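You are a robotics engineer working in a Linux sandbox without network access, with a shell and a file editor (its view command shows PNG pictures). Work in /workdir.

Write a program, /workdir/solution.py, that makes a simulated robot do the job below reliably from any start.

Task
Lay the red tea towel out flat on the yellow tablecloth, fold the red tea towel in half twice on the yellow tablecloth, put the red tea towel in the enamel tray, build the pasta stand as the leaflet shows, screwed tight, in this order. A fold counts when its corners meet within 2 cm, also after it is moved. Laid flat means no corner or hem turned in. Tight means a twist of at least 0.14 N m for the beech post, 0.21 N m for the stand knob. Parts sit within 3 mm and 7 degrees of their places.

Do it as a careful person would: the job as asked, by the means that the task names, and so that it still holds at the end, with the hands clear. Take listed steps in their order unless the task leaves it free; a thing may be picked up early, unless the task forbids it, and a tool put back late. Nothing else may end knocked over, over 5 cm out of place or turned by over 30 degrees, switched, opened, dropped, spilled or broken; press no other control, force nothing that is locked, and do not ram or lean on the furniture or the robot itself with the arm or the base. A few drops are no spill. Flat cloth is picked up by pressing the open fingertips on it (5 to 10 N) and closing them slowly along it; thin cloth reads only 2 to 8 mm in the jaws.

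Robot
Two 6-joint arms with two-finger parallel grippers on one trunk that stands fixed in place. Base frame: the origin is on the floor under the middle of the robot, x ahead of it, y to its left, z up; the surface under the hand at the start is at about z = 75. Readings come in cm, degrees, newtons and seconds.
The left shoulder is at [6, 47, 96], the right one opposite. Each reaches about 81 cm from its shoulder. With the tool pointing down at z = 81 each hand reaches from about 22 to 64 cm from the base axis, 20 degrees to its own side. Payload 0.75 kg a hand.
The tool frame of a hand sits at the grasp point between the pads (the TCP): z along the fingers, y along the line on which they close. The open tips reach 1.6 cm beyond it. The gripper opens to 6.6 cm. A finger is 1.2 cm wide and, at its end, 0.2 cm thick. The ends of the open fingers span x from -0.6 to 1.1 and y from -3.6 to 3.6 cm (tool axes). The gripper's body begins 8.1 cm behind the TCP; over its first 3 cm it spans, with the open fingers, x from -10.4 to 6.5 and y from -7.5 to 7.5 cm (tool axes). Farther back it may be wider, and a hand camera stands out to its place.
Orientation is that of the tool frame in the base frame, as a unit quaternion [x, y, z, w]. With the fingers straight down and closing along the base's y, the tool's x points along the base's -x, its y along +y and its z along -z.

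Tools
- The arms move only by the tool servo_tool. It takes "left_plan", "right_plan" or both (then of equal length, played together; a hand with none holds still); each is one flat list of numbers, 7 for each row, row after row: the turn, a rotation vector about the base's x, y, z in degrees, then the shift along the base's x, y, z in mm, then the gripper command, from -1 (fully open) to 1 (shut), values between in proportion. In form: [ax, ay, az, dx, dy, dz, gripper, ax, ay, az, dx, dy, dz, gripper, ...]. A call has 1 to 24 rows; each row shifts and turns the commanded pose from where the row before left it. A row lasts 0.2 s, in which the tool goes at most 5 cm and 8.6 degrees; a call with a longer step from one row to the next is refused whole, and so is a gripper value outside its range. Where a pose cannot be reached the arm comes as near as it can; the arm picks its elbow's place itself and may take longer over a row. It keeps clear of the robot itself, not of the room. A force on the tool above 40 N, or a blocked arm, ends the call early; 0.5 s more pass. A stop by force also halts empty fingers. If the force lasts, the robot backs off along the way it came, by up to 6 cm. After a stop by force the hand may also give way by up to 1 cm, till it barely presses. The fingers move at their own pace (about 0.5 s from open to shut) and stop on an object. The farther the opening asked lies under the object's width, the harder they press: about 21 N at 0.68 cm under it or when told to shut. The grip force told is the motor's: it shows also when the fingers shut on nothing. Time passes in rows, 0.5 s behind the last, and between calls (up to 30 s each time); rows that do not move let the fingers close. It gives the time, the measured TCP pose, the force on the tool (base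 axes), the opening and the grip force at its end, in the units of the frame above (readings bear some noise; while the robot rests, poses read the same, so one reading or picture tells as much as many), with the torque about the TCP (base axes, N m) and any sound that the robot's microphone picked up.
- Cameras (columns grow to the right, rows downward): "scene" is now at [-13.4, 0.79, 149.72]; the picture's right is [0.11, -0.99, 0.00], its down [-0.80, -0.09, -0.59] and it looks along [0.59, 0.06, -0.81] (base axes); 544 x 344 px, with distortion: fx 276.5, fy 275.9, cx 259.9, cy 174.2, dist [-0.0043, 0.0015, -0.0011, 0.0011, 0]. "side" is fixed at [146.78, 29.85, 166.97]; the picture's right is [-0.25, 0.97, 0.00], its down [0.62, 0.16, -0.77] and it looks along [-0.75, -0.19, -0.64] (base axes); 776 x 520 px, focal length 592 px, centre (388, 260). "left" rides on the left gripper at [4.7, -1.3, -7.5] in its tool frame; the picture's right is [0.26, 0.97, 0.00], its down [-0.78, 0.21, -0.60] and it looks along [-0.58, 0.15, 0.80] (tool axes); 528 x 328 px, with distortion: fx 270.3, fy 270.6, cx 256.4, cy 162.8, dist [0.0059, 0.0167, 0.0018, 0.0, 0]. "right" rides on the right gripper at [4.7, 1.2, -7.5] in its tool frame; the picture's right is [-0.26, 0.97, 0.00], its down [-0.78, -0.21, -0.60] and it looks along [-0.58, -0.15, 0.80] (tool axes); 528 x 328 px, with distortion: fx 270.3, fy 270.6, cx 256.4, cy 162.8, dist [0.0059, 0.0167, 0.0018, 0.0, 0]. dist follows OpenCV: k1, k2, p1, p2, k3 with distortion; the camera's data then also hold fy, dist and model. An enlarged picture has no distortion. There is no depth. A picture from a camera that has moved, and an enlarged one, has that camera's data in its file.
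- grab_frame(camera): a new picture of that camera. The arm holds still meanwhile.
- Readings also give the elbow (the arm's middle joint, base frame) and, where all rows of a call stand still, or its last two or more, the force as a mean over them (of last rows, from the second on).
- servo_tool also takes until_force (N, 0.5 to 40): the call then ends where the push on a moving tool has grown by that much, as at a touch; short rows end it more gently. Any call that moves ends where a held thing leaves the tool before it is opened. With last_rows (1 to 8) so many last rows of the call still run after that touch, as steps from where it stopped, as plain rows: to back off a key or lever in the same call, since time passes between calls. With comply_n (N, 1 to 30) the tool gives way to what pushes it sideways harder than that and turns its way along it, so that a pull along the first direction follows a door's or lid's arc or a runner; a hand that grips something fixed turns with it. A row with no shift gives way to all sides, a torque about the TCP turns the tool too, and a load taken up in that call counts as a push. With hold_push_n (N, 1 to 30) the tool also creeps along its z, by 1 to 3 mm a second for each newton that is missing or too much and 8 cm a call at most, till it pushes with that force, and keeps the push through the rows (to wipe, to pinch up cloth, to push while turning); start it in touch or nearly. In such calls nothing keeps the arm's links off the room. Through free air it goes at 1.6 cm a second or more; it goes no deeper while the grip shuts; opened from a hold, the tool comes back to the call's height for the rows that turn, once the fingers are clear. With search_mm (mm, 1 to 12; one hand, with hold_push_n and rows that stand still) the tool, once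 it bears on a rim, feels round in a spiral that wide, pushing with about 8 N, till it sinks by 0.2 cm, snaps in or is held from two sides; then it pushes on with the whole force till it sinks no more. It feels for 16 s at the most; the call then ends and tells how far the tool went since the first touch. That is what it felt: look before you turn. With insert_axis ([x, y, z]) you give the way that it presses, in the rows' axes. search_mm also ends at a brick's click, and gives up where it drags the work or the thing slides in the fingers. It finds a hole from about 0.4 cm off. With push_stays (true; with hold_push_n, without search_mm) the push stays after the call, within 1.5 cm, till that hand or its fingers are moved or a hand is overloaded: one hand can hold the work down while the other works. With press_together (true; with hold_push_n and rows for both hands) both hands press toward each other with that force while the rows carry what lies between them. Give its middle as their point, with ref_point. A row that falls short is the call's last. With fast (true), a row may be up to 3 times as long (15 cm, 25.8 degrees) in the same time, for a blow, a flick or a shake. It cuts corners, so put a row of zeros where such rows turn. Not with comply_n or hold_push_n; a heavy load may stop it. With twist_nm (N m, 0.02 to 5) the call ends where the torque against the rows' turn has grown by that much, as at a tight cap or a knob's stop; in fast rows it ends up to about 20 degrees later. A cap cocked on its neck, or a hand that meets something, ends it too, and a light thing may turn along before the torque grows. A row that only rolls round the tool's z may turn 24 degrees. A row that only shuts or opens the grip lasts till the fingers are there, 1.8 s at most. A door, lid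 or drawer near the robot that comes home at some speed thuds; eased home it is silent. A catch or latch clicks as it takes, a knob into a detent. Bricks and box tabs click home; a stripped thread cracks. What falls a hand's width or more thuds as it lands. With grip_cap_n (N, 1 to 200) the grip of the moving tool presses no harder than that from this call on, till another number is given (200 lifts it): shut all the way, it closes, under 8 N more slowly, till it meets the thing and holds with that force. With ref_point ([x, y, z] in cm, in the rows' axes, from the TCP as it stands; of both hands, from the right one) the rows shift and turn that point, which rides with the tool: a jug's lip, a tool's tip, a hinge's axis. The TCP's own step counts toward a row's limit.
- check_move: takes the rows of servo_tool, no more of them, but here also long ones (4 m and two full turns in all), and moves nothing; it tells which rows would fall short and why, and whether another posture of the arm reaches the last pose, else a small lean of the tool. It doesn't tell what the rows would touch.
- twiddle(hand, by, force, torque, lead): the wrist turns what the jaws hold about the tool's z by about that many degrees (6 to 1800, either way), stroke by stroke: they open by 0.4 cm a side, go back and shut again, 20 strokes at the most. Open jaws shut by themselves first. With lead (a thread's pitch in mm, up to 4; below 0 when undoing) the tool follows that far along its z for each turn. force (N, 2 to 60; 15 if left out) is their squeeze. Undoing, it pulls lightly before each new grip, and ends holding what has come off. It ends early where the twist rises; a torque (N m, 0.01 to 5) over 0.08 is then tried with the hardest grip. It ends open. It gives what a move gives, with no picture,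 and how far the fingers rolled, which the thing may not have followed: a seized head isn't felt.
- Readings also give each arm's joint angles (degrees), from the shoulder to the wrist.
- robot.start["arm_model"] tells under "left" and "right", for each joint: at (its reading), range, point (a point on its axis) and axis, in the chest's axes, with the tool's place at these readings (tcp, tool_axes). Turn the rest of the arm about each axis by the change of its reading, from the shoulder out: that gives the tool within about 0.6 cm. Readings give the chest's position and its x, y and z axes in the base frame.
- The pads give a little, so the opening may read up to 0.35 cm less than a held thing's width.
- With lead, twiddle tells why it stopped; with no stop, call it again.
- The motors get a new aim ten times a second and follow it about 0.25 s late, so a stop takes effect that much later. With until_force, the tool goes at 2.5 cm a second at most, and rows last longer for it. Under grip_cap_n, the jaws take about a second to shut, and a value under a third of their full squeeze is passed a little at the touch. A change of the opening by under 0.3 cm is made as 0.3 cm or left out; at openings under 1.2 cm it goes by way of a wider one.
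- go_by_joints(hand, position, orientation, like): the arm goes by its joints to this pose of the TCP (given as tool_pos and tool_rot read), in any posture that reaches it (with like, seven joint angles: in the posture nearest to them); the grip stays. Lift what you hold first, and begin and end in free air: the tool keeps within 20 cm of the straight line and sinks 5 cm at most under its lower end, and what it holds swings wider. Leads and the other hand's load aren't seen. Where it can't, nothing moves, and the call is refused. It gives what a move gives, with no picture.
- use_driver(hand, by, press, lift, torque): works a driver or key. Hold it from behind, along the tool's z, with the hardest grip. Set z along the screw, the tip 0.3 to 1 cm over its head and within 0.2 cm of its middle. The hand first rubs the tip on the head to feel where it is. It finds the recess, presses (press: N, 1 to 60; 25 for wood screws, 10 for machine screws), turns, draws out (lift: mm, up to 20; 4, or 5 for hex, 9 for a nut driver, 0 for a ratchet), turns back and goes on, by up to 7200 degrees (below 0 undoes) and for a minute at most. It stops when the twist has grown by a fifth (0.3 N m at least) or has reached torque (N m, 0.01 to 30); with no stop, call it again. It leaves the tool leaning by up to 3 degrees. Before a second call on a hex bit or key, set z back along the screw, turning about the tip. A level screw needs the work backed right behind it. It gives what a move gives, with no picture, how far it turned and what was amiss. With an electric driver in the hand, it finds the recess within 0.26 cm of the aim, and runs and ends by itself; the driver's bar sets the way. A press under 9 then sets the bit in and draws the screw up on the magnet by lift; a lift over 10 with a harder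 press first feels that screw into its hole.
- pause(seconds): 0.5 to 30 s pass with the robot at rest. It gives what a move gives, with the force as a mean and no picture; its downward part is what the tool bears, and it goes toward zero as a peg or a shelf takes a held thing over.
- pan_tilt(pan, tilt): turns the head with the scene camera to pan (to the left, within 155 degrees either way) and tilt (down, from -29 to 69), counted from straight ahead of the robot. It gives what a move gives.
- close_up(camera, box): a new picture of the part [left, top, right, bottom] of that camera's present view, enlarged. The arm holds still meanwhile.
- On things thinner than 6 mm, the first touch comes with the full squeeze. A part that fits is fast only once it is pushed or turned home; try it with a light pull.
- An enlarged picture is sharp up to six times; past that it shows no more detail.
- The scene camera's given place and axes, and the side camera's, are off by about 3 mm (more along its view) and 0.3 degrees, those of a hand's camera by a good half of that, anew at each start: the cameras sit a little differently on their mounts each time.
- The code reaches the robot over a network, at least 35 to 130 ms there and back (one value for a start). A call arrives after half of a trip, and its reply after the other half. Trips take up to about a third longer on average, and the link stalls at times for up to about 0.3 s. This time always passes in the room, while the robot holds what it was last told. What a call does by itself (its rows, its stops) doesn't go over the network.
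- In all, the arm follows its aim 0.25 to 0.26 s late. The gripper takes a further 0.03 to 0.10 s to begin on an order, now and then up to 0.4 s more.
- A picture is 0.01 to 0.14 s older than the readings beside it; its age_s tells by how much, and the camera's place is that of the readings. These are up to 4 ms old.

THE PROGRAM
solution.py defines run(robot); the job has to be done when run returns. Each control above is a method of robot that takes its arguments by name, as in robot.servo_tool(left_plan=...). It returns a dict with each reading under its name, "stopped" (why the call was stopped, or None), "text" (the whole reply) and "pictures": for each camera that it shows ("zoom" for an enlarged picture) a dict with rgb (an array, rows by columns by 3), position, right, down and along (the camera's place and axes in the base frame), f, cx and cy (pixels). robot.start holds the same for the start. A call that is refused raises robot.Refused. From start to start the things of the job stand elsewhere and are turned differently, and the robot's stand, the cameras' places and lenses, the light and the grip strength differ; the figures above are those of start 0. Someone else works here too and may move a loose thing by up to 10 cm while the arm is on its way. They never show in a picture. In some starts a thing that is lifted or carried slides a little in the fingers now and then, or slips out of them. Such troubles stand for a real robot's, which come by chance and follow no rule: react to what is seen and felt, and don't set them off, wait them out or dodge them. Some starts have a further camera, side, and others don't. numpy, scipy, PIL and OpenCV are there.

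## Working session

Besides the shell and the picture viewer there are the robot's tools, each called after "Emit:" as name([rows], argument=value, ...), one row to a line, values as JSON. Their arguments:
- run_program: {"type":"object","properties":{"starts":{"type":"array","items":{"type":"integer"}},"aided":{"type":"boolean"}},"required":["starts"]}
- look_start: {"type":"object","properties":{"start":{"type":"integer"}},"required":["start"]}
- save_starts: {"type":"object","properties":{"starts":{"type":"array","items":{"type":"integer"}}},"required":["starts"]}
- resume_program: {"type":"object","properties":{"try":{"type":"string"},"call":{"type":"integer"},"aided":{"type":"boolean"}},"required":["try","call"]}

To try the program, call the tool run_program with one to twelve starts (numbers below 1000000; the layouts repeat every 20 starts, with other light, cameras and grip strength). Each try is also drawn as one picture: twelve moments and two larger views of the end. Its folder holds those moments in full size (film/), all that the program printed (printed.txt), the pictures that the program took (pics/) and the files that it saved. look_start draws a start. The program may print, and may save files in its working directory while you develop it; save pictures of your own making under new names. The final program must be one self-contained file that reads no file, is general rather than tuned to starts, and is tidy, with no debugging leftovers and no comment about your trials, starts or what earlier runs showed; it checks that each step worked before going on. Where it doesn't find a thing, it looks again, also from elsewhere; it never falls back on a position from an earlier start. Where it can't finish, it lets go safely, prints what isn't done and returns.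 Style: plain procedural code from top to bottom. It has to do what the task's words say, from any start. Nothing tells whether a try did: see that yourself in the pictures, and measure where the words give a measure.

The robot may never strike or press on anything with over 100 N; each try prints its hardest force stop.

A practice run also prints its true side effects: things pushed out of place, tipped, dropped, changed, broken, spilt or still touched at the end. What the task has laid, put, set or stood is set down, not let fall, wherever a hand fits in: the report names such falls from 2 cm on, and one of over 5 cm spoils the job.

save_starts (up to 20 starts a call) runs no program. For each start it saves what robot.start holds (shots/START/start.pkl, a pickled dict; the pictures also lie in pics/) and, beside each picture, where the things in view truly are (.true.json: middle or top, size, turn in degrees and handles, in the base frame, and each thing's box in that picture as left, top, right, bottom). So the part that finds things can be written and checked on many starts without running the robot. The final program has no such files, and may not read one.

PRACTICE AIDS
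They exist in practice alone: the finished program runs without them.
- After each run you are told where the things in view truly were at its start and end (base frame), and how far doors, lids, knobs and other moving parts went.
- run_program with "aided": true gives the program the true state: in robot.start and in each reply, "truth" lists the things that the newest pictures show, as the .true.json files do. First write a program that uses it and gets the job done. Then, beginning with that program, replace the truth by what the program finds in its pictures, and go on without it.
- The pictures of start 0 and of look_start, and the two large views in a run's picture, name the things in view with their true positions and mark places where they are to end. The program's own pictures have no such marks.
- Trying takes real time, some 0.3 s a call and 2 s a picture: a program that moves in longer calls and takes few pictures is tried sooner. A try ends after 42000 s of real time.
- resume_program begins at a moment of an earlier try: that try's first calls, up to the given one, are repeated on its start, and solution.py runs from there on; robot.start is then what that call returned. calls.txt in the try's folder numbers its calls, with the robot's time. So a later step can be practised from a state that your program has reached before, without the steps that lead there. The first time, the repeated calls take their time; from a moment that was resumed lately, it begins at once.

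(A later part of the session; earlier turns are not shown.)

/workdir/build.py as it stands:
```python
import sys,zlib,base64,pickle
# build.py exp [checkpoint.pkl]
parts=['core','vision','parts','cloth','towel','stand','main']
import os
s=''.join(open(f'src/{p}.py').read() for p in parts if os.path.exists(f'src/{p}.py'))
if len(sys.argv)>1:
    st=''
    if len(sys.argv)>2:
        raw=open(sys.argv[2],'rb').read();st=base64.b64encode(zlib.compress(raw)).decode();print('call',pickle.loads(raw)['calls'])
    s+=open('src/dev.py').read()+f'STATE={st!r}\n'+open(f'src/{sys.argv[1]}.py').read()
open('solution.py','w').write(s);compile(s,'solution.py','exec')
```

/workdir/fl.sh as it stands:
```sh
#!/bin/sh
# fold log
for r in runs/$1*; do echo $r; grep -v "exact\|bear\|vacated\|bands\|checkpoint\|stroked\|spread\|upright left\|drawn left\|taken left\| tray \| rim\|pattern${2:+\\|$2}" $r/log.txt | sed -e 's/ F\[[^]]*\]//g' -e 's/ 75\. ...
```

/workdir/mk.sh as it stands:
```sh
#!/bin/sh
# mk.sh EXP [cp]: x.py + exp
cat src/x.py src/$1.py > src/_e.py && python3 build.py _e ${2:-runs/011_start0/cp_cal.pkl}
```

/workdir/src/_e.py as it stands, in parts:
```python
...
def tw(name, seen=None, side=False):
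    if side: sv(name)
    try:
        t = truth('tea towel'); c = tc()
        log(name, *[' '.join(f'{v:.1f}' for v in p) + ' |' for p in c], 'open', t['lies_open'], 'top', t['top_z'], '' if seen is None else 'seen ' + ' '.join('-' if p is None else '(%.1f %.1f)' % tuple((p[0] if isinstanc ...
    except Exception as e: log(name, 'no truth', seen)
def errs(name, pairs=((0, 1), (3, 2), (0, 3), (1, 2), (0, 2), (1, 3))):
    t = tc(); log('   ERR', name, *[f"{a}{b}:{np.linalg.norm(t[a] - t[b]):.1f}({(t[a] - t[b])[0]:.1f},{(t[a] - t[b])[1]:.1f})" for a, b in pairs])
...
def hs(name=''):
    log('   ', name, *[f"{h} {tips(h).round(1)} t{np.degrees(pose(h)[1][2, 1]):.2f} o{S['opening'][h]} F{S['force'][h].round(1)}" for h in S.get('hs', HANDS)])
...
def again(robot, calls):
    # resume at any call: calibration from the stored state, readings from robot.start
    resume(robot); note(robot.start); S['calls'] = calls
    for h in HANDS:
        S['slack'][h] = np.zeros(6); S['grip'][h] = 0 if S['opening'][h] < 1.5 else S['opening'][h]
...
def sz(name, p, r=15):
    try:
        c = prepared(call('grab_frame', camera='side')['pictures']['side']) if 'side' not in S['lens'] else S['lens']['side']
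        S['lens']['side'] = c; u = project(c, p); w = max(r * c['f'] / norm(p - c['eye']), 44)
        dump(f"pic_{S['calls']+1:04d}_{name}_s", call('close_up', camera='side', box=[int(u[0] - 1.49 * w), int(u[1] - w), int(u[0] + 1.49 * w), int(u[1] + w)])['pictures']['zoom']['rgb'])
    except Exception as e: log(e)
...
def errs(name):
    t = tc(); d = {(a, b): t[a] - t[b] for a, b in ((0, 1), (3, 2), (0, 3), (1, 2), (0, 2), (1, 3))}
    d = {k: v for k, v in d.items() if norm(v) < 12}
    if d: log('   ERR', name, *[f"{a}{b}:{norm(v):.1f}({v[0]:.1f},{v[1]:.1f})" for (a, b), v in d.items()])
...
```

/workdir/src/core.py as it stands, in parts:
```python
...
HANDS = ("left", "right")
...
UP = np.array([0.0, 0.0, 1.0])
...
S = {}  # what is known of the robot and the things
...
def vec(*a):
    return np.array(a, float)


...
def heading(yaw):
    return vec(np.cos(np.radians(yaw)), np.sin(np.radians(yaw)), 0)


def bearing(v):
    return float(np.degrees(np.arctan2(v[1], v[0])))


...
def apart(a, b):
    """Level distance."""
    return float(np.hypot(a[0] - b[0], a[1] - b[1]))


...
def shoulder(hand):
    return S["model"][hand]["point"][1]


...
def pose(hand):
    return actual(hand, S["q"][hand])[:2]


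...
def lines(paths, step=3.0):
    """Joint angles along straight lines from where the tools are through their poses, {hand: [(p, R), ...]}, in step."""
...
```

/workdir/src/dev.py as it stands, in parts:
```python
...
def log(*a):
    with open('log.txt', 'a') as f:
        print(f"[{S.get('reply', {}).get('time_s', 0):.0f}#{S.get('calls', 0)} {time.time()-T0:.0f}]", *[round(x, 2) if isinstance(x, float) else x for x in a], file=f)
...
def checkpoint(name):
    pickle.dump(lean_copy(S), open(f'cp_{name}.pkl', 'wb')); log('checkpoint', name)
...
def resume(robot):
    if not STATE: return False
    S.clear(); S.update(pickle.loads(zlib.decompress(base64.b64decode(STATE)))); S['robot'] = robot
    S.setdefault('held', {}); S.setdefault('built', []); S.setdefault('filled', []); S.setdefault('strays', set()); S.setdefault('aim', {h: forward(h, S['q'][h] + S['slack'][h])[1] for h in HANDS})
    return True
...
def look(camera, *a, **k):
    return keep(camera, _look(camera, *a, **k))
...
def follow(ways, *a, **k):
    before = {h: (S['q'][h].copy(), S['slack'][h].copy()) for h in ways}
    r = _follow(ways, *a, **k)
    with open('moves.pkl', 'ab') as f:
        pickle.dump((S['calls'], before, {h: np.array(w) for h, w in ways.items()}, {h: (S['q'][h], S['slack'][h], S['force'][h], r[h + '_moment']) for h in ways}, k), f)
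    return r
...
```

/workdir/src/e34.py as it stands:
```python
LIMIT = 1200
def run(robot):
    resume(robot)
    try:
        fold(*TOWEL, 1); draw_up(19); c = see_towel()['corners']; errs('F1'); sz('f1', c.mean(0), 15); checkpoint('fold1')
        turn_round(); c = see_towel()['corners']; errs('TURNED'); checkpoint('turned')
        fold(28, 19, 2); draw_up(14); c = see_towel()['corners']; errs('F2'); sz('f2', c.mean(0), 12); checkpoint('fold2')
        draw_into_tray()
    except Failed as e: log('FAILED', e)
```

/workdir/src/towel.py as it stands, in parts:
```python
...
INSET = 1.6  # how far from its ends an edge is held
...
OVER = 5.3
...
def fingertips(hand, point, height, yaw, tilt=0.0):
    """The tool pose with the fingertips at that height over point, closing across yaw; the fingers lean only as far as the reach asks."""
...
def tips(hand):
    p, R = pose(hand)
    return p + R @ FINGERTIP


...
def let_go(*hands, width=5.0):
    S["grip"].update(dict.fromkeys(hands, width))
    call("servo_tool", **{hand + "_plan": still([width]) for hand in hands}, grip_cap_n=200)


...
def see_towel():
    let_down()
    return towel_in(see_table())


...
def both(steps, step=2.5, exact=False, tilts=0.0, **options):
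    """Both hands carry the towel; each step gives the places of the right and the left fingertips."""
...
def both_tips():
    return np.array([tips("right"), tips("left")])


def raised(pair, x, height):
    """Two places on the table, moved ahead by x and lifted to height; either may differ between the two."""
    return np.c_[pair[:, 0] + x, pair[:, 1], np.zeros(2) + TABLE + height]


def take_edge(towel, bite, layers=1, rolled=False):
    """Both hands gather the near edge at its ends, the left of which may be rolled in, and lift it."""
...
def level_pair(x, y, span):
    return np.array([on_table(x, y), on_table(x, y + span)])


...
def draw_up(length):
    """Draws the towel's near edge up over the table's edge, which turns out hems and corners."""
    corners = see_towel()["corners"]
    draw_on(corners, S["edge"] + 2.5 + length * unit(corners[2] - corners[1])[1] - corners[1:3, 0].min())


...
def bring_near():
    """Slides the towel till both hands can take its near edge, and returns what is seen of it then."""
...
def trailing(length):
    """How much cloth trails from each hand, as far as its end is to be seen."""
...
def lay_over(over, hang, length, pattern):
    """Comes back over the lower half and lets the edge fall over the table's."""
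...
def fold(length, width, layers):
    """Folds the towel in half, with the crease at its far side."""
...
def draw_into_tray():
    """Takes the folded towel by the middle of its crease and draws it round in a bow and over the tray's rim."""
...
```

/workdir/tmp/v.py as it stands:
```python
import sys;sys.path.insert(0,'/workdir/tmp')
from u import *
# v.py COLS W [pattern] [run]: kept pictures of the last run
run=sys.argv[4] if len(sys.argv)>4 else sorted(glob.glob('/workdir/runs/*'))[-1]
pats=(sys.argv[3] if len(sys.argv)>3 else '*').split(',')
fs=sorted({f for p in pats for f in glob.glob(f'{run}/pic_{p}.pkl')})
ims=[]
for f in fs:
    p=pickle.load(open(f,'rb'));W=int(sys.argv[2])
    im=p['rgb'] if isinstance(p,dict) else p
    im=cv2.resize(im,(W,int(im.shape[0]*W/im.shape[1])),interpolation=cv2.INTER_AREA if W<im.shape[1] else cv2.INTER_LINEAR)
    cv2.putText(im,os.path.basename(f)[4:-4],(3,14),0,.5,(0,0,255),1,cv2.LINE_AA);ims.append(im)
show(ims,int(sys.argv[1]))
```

View /workdir/tmp/m.png

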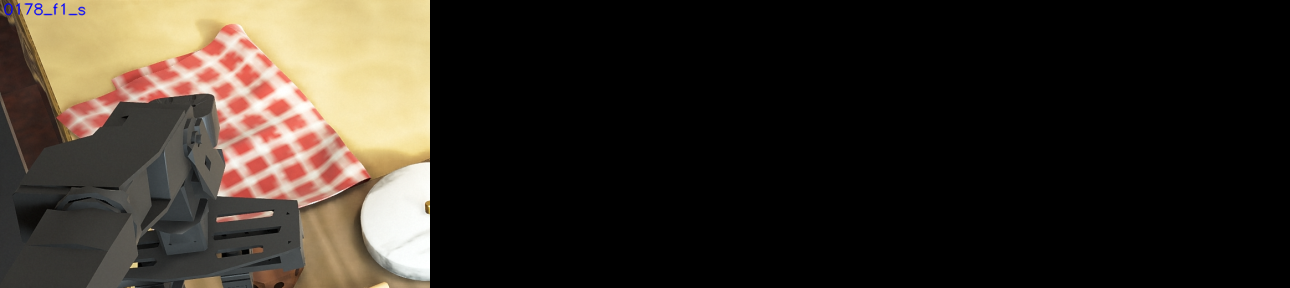

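```bash
cd /workdir && cat > src/e36.py <<'E'

def run(robot):
    resume(robot)
    global press
    _press = press
    def press(*a):
        sz('a', tips('right') + vec(0, 2, 0), 6); hs('hover'); _press(*a); hs('pressed'); tw('pressed'); look('scene', [tips('right')], 8)
    towel = bring_near()
    take_edge(towel, 4.7, 1); hs('taken'); tw('taken')
    look('scene', [tips('right')], 9); look('right')
    hang, pair = trailing(38) - vec(0.7, 0), level_pair(-0.5, 3.7 + INSET, 28 - 2 * INSET + 0.3)
    both([raised(pair, 6, 0.45 * hang), raised(pair, 8, 0.8 * hang)], 3, rest=0)
    both([raised(pair, 7, hang + 1), raised(pair, 3, hang + 3)], 1.2, True, rest=5)
    hs('hang'); tw('hang'); sz('h', both_tips().mean(0) - 14 * UP, 19); sz('h', tips('right') + vec(0, 3, -3), 8); look('scene', [tips('right')], 10)
E
./mk.sh e36 runs/076_start3/cp_flat.pkl
```

```text
call 127
```

Emit:
resume_program(try="076_start3", call=127, aided=true)

```text
start 3: the program ran to its end; ended at 261 s after 30 calls; force stops 0; side effects: towel tray was pushed out of place; pasta towel is still touched; picture: runs/091_start3/film.png
truly, at the start (base frame, cm): red tea towel middle [46.3, 26.5, 75.9], its own corners [[29.9, 33.9, 75.1], [28.1, 20.8, 75.1], [63.4, 20.1, 75.1], [61.7, 34.9, 75.1]], 51% lying open; yellow tablecloth top [58.6, 16.1, 75.0], turned -90.0 degrees; towel tray top [41.3, 52.3, 75.4], turned -93.0 degrees; marble foot middle [50.1, 3.1, 77.6], turned -90.0 degrees; walnut hub middle [34.6, 5.1, 77.0], turned -90.0 degrees; brass washer middle [49.1, -12.9, 76.9], turned -90.0 degrees; drying rod middle [36.1, -2.4, 77.1], turned -90.0 degrees; drying rod middle [36.1, -6.2, 77.1], turned -90.0 degrees; drying rod middle [36.1, -10.0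, 77.1], turned -90.0 degrees; drying rod middle [36.1, -13.8, 77.1], turned -90.0 degrees; drying rod middle [36.1, -17.6, 77.1], turned -90.0 degrees; drying rod middle [36.1, -21.4, 77.1], turned -90.0 degrees; drying rod middle [36.1, -25.2, 77.1], turned -90.0 degrees; drying rod middle [36.1, -29.0, 77.1], turned -90.0 degrees; beech post middle [55.6, -17.8, 77.7], turned 0.0 degrees; stand knob middle [49.1, -20.9, 77.4], turned -90.0 degrees
truly, at the end (base frame, cm): red tea towel middle [25.0, 28.6, 95.3], its own corners [[24.8, 43.4, 110.9], [24.5, 15.5, 109.9], [24.3, 14.9, 77.1], [25.0, 42.2, 76.8]], 7% lying open; yellow tablecloth top [58.6, 16.1, 75.0], turned -90.0 degrees; towel tray top [46.1, 59.1, 75.4], turned -91.0 degrees; marble foot middle [50.1, 3.1, 77.6], turned -90.0 degrees; walnut hub middle [34.6, 5.1, 77.0], turned -90.0 degrees; brass washer middle [49.1, -12.9, 76.9], turned -90.0 degrees; drying rod middle [36.1, -2.4, 77.1], turned -90.0 degrees; drying rod middle [36.1, -6.2, 77.1], turned -90.0 degrees; drying rod middle [36.1, -10.0, 77.1], turned -90.0 degrees; drying rod middle [36.1, -13.8, 77.1], turned -90.0 degrees; drying rod middle [36.1, -17.6, 77.1], turned -90.0 degrees; drying rod middle [36.1, -21.4, 77.1], turned -90.0 degrees; drying rod middle [36.1, -25.2, 77.1], turned -90.0 degrees; drying rod middle [36.1, -29.0, 77.1], turned -90.0 degrees; beech post middle [55.6, -17.8, 77.7], turned 0.0 degrees; stand knob middle [49.1, -20.9, 77.4], turned -90.0 degrees
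```

```bash
cd /workdir && ./fl.sh 091 | tail -n +3; python3 tmp/v.py 3 480 '014*,015*,016*'
```

```text
#137 seen 26.3 13.7| 64.3 16.1| 62.1 44.0| 24.5 41.8| seen (25.8 13.3) (62.9 15.9) (60.1 43.5) (23.9 41.2)
#142 hover left [25.9 39.7 75.7] o5.58 right [27.6 15.1 75.7] o5.61
#144 pressed left [26. 39.7 74.9] o5.55 right [27.8 15.7 75.2] o5.61
#144 pressed 26.5 13.7| 64.3 16.1| 62.1 44.0| 24.5 41.8| 
#146 pinched left [27.8 39.9 75. ] o0.3 right [29.4 16.2 75.2] o0.33
#148 taken 25.0 14.9 81.4|56.5 15.1| 55.1 43.0| 22.6 41.9 81.2| 
#151 taken 25.0 15.1 81.4|56.5 15.1| 55.1 43.0| 22.6 41.9 81.2| 
#151 hang [33.02 33.3 ]
#154 hang left [ 24.5 41.8 110.9] o0.27 right [ 24. 17.1 110.3] o0.3
#154 hang 24.9 15.8 109.9|24.4 15.2 77.1|25.9 42.5 76.8|25.2 43.6 110.9| 
```

View /workdir/tmp/m.png

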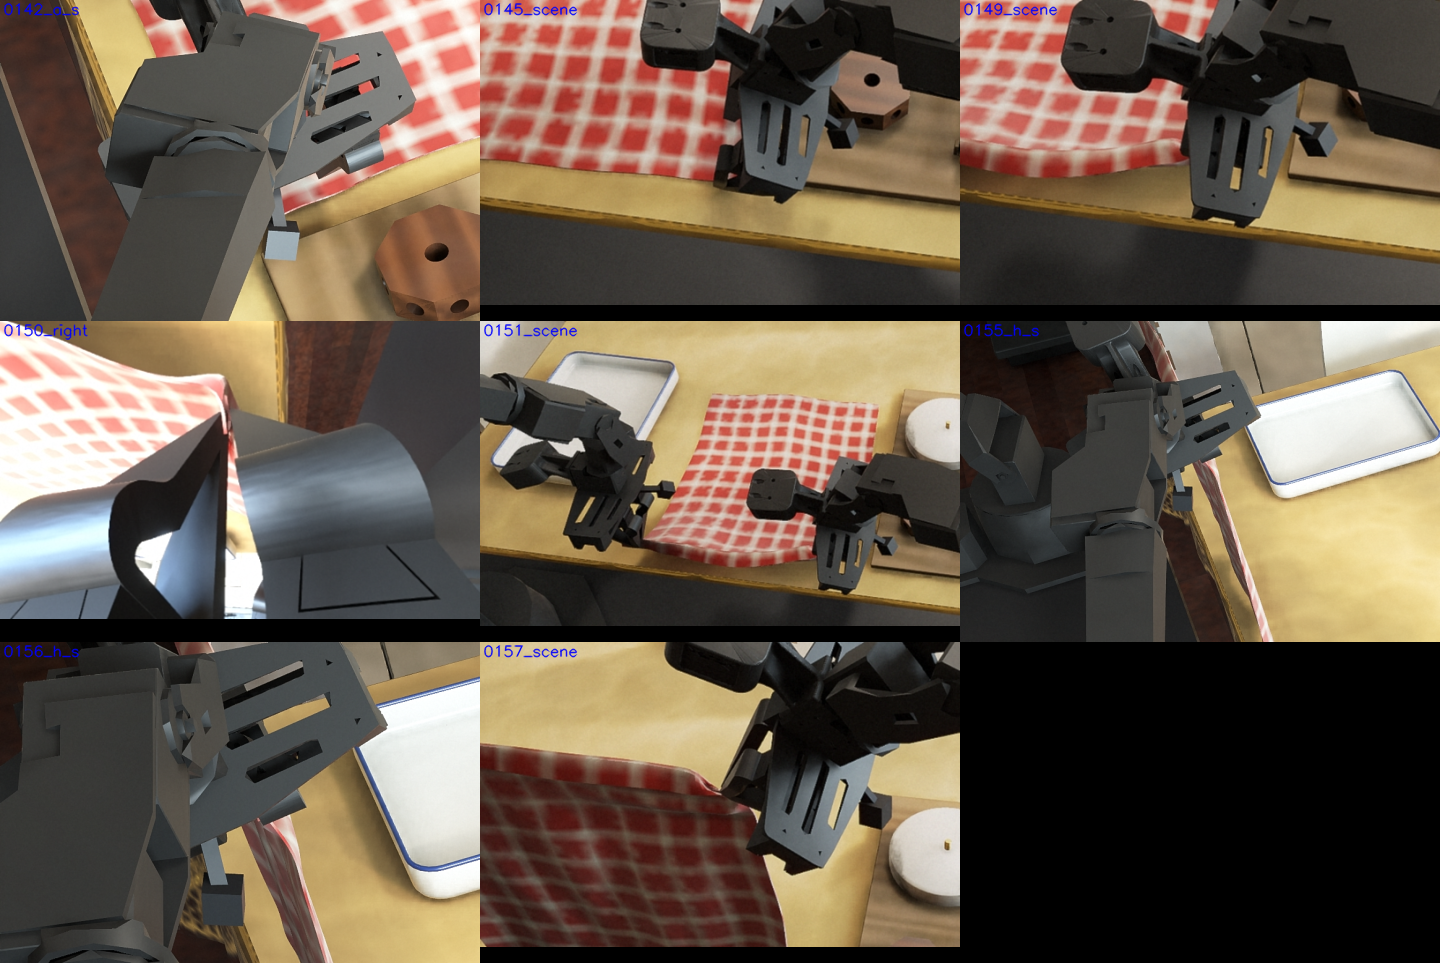

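```bash
cd /workdir && cat > src/e36.py <<'E'

def run(robot):
    again(robot, 150)
    hs('hang'); sz('h', both_tips().mean(0) - 14 * UP, 19); look('scene', [tips('right') - 5 * UP], 10); look('scene', [tips('right'), tips('left'), tips('left') - 34 * UP, tips('right') - 34 * UP], 3); look('left'); look('right'); tw('hang')
E
./mk.sh e36 runs/076_start3/cp_flat.pkl
```

```text
call 127
```

Emit:
resume_program(try="090_start3", call=150, aided=true)

```text
start 3: the program ran to its end; ended at 263 s after 6 calls; force stops 0; side effects: towel tray was pushed out of place; pasta towel is still touched; picture: runs/092_start3/film.png
truly, at the start (base frame, cm): red tea towel middle [46.3, 26.5, 75.9], its own corners [[29.9, 33.9, 75.1], [28.1, 20.8, 75.1], [63.4, 20.1, 75.1], [61.7, 34.9, 75.1]], 51% lying open; yellow tablecloth top [58.6, 16.1, 75.0], turned -90.0 degrees; towel tray top [41.3, 52.3, 75.4], turned -93.0 degrees; marble foot middle [50.1, 3.1, 77.6], turned -90.0 degrees; walnut hub middle [34.6, 5.1, 77.0], turned -90.0 degrees; brass washer middle [49.1, -12.9, 76.9], turned -90.0 degrees; drying rod middle [36.1, -2.4, 77.1], turned -90.0 degrees; drying rod middle [36.1, -6.2, 77.1], turned -90.0 degrees; drying rod middle [36.1, -10.0, 77.1], turned -90.0 degrees; drying rod middle [36.1, -13.8, 77.1], turned -90.0 degrees; drying rod middle [36.1, -17.6, 77.1], turned -90.0 degrees; drying rod middle [36.1, -21.4, 77.1], turned -90.0 degrees; drying rod middle [36.1, -25.2, 77.1], turned -90.0 degrees; drying rod middle [36.1, -29.0, 77.1], turned -90.0 degrees; beech post middle [55.6, -17.8, 77.7], turned 0.0 degrees; stand knob middle [49.1, -20.9, 77.4], turned -90.0 degrees
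truly, at the end (base frame, cm): red tea towel middle [25.9, 26.4, 97.2], its own corners [[24.5, 42.5, 111.2], [24.8, 15.9, 109.0], [26.3, 12.4, 80.2], [26.6, 37.0, 77.9]], 10% lying open; yellow tablecloth top [58.6, 16.1, 75.0], turned -90.0 degrees; towel tray top [46.1, 59.1, 75.4], turned -91.0 degrees; marble foot middle [50.1, 3.1, 77.6], turned -90.0 degrees; walnut hub middle [34.6, 5.1, 77.0], turned -90.0 degrees; brass washer middle [49.1, -12.9, 76.9], turned -90.0 degrees; drying rod middle [36.1, -2.4, 77.1], turned -90.0 degrees; drying rod middle [36.1, -6.2, 77.1], turned -90.0 degrees; drying rod middle [36.1, -10.0, 77.1], turned -90.0 degrees; drying rod middle [36.1, -13.8, 77.1], turned -90.0 degrees; drying rod middle [36.1, -17.6, 77.1], turned -90.0 degrees; drying rod middle [36.1, -21.4, 77.1], turned -90.0 degrees; drying rod middle [36.1, -25.2, 77.1], turned -90.0 degrees; drying rod middle [36.1, -29.0, 77.1], turned -90.0 degrees; beech post middle [55.6, -17.8, 77.7], turned 0.0 degrees; stand knob middle [49.1, -20.9, 77.4], turned -90.0 degrees
```

```bash
cd /workdir; ./fl.sh 092; python3 tmp/v.py 3 500
```

```text
runs/092_start3
#150 hang left [ 24.1 41.7 111.3] o0.27 right [ 24.2 16.8 109.3] o0.27
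#156 hang 25.2 16.1 109.0|26.8 12.7 80.2|27.0 37.2 77.9|24.9 42.8 111.2| 
```

View /workdir/tmp/m.png

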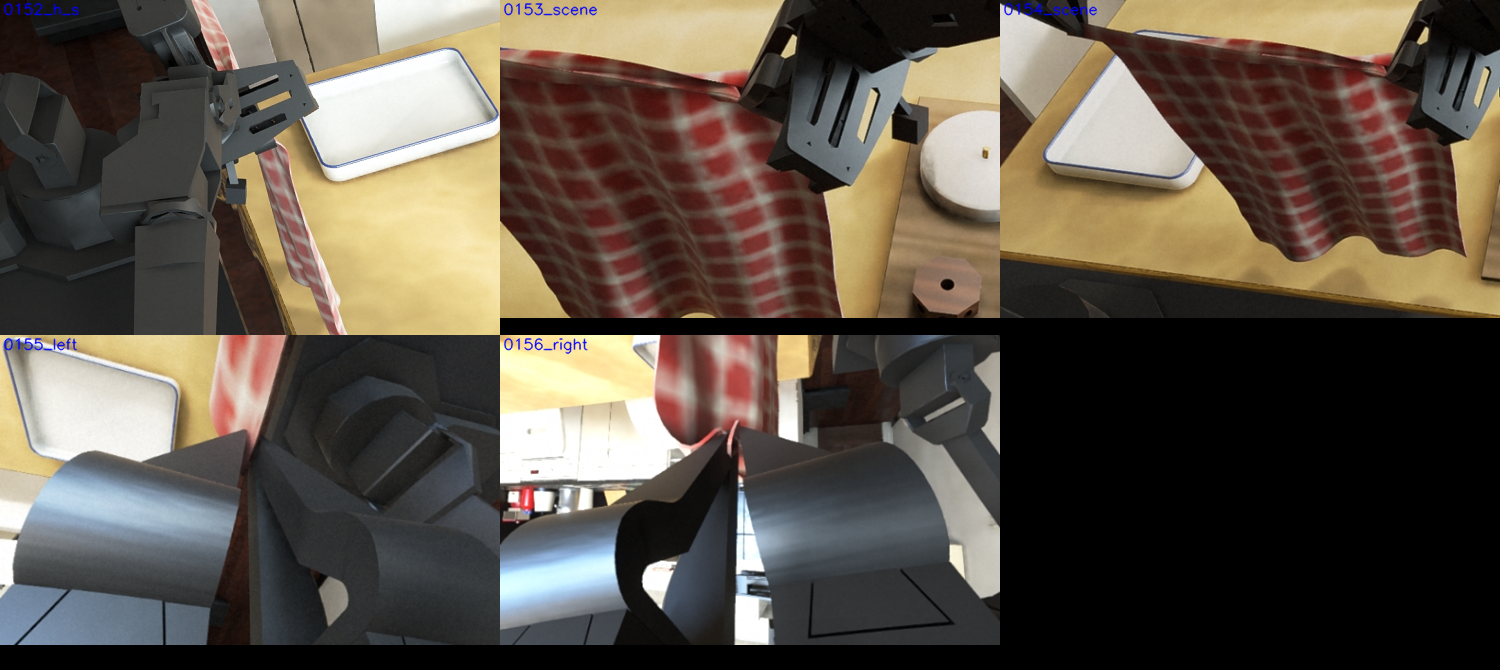

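```bash
cd /workdir; python3 - <<'E'
import sys; sys.path.append('tmp'); from ed import F
with F('towel') as f:
    f.rep('    for lean in range(int(least), 84, 2):','    for lean in range(32 if hand == "right" and height < 1 else int(least), 84, 2):')
    f.rep("trailing(length) - vec(0.7, 0), level_pair(-0.5, 3.7 + INSET, width - 2 * INSET + 0.3)","trailing(length) - vec(0.3, 0), level_pair(-0.5, 1.8 + INSET, width - 2 * INSET - 0.7)")
    f.rep("def lay_over(over, hang, length, pattern):","def lay_over(over, hang, length, width, pattern):")
    f.rep("hang, lengths, pattern), hang, lengths, pattern)","hang, lengths, pattern), hang, lengths, width, pattern)")
    f.rep('''    inset = max(INSET - 1, (apart(*sides) - apart(*both_tips())) / 2)
    pair = sides + np.outer((inset, -inset), heading(90))
''','''    pair = sides.mean(0) + np.outer((-1, 1), heading(90)) * (width / 2 - INSET)
''')
E
cat > st.sh <<'E'
#!/bin/sh
# short fold log
./fl.sh $1 'low \| taken\|upright\|push left\| dip\|hang left\|sides \[[12][0-9.]* [12]\|ERR now\|OVER' | tail -n +4 | grep -v "^#[0-9]* seen"
E
chmod +x st.sh; sed -i 's/^    resume(robot)$/    resume(robot); S["board"] += np.random.uniform(-0.2, 0.2)/' src/e34.py; ./mk.sh e34 runs/076_start3/cp_flat.pkl
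```

```text
call 127
```

Emit:
resume_program(try="076_start3", call=127, aided=true)

```text
start 3: the program ran to its end; ended at 374 s after 85 calls; force stops 0; side effects: towel tray was pushed out of place; pasta towel is still touched; picture: runs/093_start3/film.png
truly, at the start (base frame, cm): red tea towel middle [46.3, 26.5, 75.9], its own corners [[29.9, 33.9, 75.1], [28.1, 20.8, 75.1], [63.4, 20.1, 75.1], [61.7, 34.9, 75.1]], 51% lying open; yellow tablecloth top [58.6, 16.1, 75.0], turned -90.0 degrees; towel tray top [41.3, 52.3, 75.4], turned -93.0 degrees; marble foot middle [50.1, 3.1, 77.6], turned -90.0 degrees; walnut hub middle [34.6, 5.1, 77.0], turned -90.0 degrees; brass washer middle [49.1, -12.9, 76.9], turned -90.0 degrees; drying rod middle [36.1, -2.4, 77.1], turned -90.0 degrees; drying rod middle [36.1, -6.2, 77.1], turned -90.0 degrees; drying rod middle [36.1, -10.0, 77.1], turned -90.0 degrees; drying rod middle [36.1, -13.8, 77.1], turned -90.0 degrees; drying rod middle [36.1, -17.6, 77.1], turned -90.0 degrees; drying rod middle [36.1, -21.4, 77.1], turned -90.0 degrees; drying rod middle [36.1, -25.2, 77.1], turned -90.0 degrees; drying rod middle [36.1, -29.0, 77.1], turned -90.0 degrees; beech post middle [55.6, -17.8, 77.7], turned 0.0 degrees; stand knob middle [49.1, -20.9, 77.4], turned -90.0 degrees
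truly, at the end (base frame, cm): red tea towel middle [29.0, 22.8, 76.8], its own corners [[19.8, 32.6, 71.5], [32.0, 31.7, 82.8], [32.1, 31.6, 81.9], [19.9, 29.6, 69.3]], 29% lying open; yellow tablecloth top [58.6, 16.1, 75.0], turned -90.0 degrees; towel tray top [46.1, 59.1, 75.4], turned -91.0 degrees; marble foot middle [50.1, 3.1, 77.6], turned -90.0 degrees; walnut hub middle [34.6, 5.1, 77.0], turned -90.0 degrees; brass washer middle [49.1, -12.9, 76.9], turned -90.0 degrees; drying rod middle [36.1, -2.4, 77.1], turned -90.0 degrees; drying rod middle [36.1, -6.2, 77.1], turned -90.0 degrees; drying rod middle [36.1, -10.0, 77.1], turned -90.0 degrees; drying rod middle [36.1, -13.8, 77.1], turned -90.0 degrees; drying rod middle [36.1, -17.6, 77.1], turned -90.0 degrees; drying rod middle [36.1, -21.4, 77.1], turned -90.0 degrees; drying rod middle [36.1, -25.2, 77.1], turned -90.0 degrees; drying rod middle [36.1, -29.0, 77.1], turned -90.0 degrees; beech post middle [55.6, -17.8, 77.7], turned 0.0 degrees; stand knob middle [49.1, -20.9, 77.4], turned -90.0 degrees
```

```bash
cd /workdir && ./st.sh 093; python3 tmp/v.py 3 430 '*_s'
```

```text
#135 pinched left [29.1 40.9 75. ] o0.3 right [30.6 17.8 75.3] o0.21
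#139 hang [32.98 33.44]
#143 hang 25.1 13.7 109.9|24.8 12.1 77.9|25.7 39.2 76.8|25.0 41.1 111.0| 
#149 drawn 47.3 13.8 82.7|20.7 11.4 70.8|22.1 39.1 69.2|47.8 41.1 83.6| 
#149 over [4.8 5.5] goal 5.3 sides [11.4 39. ]
#153 over left [21.1 37.7 76. ] o0.27 right [21.4 12.9 76.2] o0.21
#153 over 22.5 11.7 76.5|21.7 11.7 69.4|22.0 39.5 69.6|21.6 39.8 76.4| 
#155 push 21.4 10.2 71.7|22.0 11.4 69.1|21.7 39.5 69.4|22.2 36.8 68.4| 
#166 ERR F1 01:0.8(0.3,-0.7) 32:2.1(-1.4,-1.5)
#180 ERR TURNED 01:0.6(-0.2,-0.6) 32:1.1(-1.1,0.3)
#197 pinched left [27.6 30.6 75.1] o0.45 right [27.5 17.4 75.3] o0.66
#201 hang [22.64 23.42]
#204 hang 24.8 31.6 102.2|24.8 31.6 101.3|25.2 31.2 76.6|24.4 32.6 79.0| 
#210 drawn 38.3 31.9 81.3|38.4 31.9 80.4|20.4 30.1 69.7|20.2 33.0 72.0| 
#210 over [3. 5.6] goal 5.3 sides [13.2 32.2]
#212 FAILED the right arm does not reach [28.0, 14.0, 77.0]
```

View /workdir/tmp/m.png

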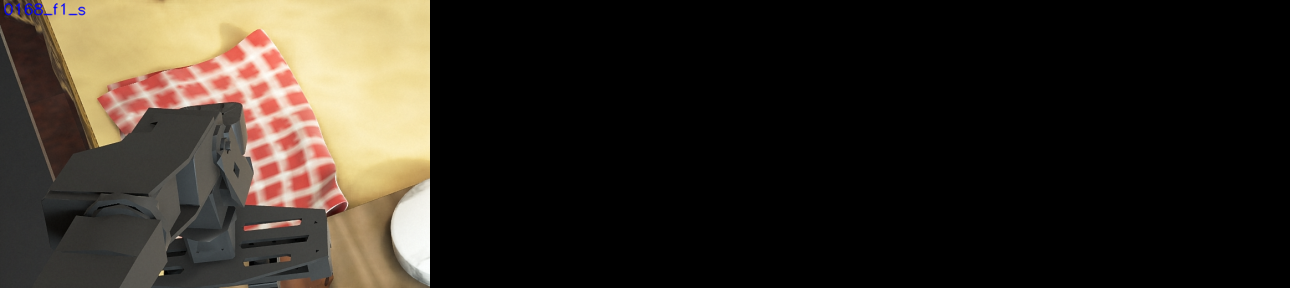

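```bash
cd /workdir; python3 - <<'E'
import sys; sys.path.append('tmp'); from ed import F
with F('towel') as f:
    f.rep('def fingertips(hand, point, height, yaw, tilt=0.0):','def fingertips(hand, point, height, yaw, tilted=False):')
    f.rep('''    out = bearing(point - shoulder(hand))
''','''    out, tilt = bearing(point - shoulder(hand)), tilted * np.clip(32 - 3.5 * np.hypot(max(point[0] - S["edge"], 0), max(height - 2, 0)), 0, 32)
''')
    f.rep('(height < 1 or tilt > 0)','(height < 1 or tilted)')
    f.rep('and not tilt)','and not tilted)')
    f.rep('exact=False, tilts=0.0,','exact=False, tilted=False,')
    f.rep('''S["twist"][hand], tilt)
                    for pair, tilt in zip(steps, np.broadcast_to(tilts, len(steps)))] for k''','''S["twist"][hand], tilted) for pair in steps]
             for k''')
    f.rep('1.5, tilts=(1, 12, 22, 30))','1.5, tilted=True)')
    f.rep('1.0, True, 33)','1.0, True, True)')
    f.rep('pair = sides.mean(0) + np.outer((-1, 1), heading(90)) * (width / 2 - INSET)','pair = sides.mean(0) + np.outer(0.6 + vec(-1, 1) * (width / 2 - INSET), heading(90))')
    f.rep('let_go(*HANDS, width=2.2)','let_go(*HANDS, width=2.6)')
    f.rep("follow(lines({hand: [(pose(hand)[0] + vec(-1.6, 0, 0.8), pose(hand)[1])] for hand in HANDS}, 0.8))","tw('open')\n    follow(lines({hand: [(pose(hand)[0] + by, pose(hand)[1]) for by in (vec(-0.3, 0, 1), vec(-1.6, 0, 1.4))] for hand in HANDS}, 0.8))")
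E
cat > src/e37.py <<'E'
LIMIT = 1200
def run(robot):
    resume(robot); S["board"] += np.random.uniform(-0.2, 0.2)
    try:
        fold(28, 19, 2); draw_up(14); c = see_towel()['corners']; errs('F2'); sz('f2', c.mean(0), 10); checkpoint('fold2')
        draw_into_tray()
    except Failed as e: log('FAILED', e)
E
./mk.sh e37 runs/093_start3/cp_turned.pkl
```

```text
call 180
```

Emit:
resume_program(try="093_start3", call=180, aided=true)

```text
start 3: the program ran to its end; ended at 394 s after 45 calls; force stops 2, the hardest at 40 N; side effects: pasta towel on the floor; towel tray was pushed out of place; picture: runs/094_start3/film.png
truly, at the start (base frame, cm): red tea towel middle [46.3, 26.5, 75.9], its own corners [[29.9, 33.9, 75.1], [28.1, 20.8, 75.1], [63.4, 20.1, 75.1], [61.7, 34.9, 75.1]], 51% lying open; yellow tablecloth top [58.6, 16.1, 75.0], turned -90.0 degrees; towel tray top [41.3, 52.3, 75.4], turned -93.0 degrees; marble foot middle [50.1, 3.1, 77.6], turned -90.0 degrees; walnut hub middle [34.6, 5.1, 77.0], turned -90.0 degrees; brass washer middle [49.1, -12.9, 76.9], turned -90.0 degrees; drying rod middle [36.1, -2.4, 77.1], turned -90.0 degrees; drying rod middle [36.1, -6.2, 77.1], turned -90.0 degrees; drying rod middle [36.1, -10.0, 77.1], turned -90.0 degrees; drying rod middle [36.1, -13.8, 77.1], turned -90.0 degrees; drying rod middle [36.1, -17.6, 77.1], turned -90.0 degrees; drying rod middle [36.1, -21.4, 77.1], turned -90.0 degrees; drying rod middle [36.1, -25.2, 77.1], turned -90.0 degrees; drying rod middle [36.1, -29.0, 77.1], turned -90.0 degrees; beech post middle [55.6, -17.8, 77.7], turned 0.0 degrees; stand knob middle [49.1, -20.9, 77.4], turned -90.0 degrees
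truly, at the end (base frame, cm): red tea towel middle [16.7, 24.8, 1.4], its own corners [[7.1, 33.9, 0.9], [23.6, 34.0, 0.6], [29.0, 33.5, 0.1], [10.1, 34.6, 1.1]], 37% lying open; yellow tablecloth top [58.6, 16.1, 75.0], turned -90.0 degrees; towel tray top [46.1, 59.1, 75.4], turned -91.0 degrees; marble foot middle [50.1, 3.1, 77.6], turned -90.0 degrees; walnut hub middle [34.6, 5.1, 77.0], turned -90.0 degrees; brass washer middle [49.1, -12.9, 76.9], turned -90.0 degrees; drying rod middle [36.1, -2.4, 77.1], turned -90.0 degrees; drying rod middle [36.1, -6.2, 77.1], turned -90.0 degrees; drying rod middle [36.1, -10.0, 77.1], turned -90.0 degrees; drying rod middle [36.1, -13.8, 77.1], turned -90.0 degrees; drying rod middle [36.1, -17.6, 77.1], turned -90.0 degrees; drying rod middle [36.1, -21.4, 77.1], turned -90.0 degrees; drying rod middle [36.1, -25.2, 77.1], turned -90.0 degrees; drying rod middle [36.1, -29.0, 77.1], turned -90.0 degrees; beech post middle [55.6, -17.8, 77.7], turned 0.0 degrees; stand knob middle [49.1, -20.9, 77.4], turned -90.0 degrees
```

```bash
cd /workdir; ./st.sh 094; python3 tmp/v.py 3 430 '*_s'
```

```text
#196 pinched left [27.4 30.3 75.1] o0.36 right [27.7 17.5 75.3] o0.51
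#200 hang [22.37 23.29]
#204 hang 24.6 30.4 102.8|24.6 31.4 100.9|24.5 29.4 76.5|24.2 30.9 78.6| 
#207 stopped: servo_tool stopped in row 8 (right hand): the force on the tool passed its limit at 40 N (the readings are from after the stop); the com
#210 drawn 38.0 30.6 82.3|38.1 31.8 80.4|20.1 28.9 69.8|20.0 32.1 72.0| 
#210 over [5.4 8.6] goal 5.3 sides [12.6 31.6]
#213 drawn 41.4 30.2 82.3|41.7 31.4 80.5|20.1 30.9 73.8|22.2 34.0| 
#213 over [3.5 6. ] goal 5.3 sides [14.2 33.6]
#219 stopped: servo_tool stopped in row 3 (left hand): the force on the tool passed its limit at 40 N (the readings are from after the stop); the comm
#220 over left [20.4 31.6 76.1] o0.33 right [20.8 16.8 76.3] o0.33
#220 over 21.8 32.4 77.9|20.8 33.5 76.4|19.9 30.4 68.0|20.1 33.8 69.9| 
#221 open 20.8 31.4 78.1|19.9 32.6 71.2|20.1 30.1 68.0|20.1 33.5 69.9| 
#222 push 20.5 32.0 68.5|21.1 32.6 69.3|21.8 30.1 67.4|21.0 33.5 69.3| 
#225 FAILED the towel is not to be seenTraceback (most recent call last):
  File "/workdir/tmp/v.py", line 13, in <module>
    show(ims,int(sys.argv[1]))
    ~~~~^^^^^^^^^^^^^^^^^^^^^^
  File "/workdir/tmp/u.py", line 30, in show
    H=max(i.shape[0] for i in ims);W=max(i.shape[1] for i in ims)
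ValueError: max() iterable argument is empty
```

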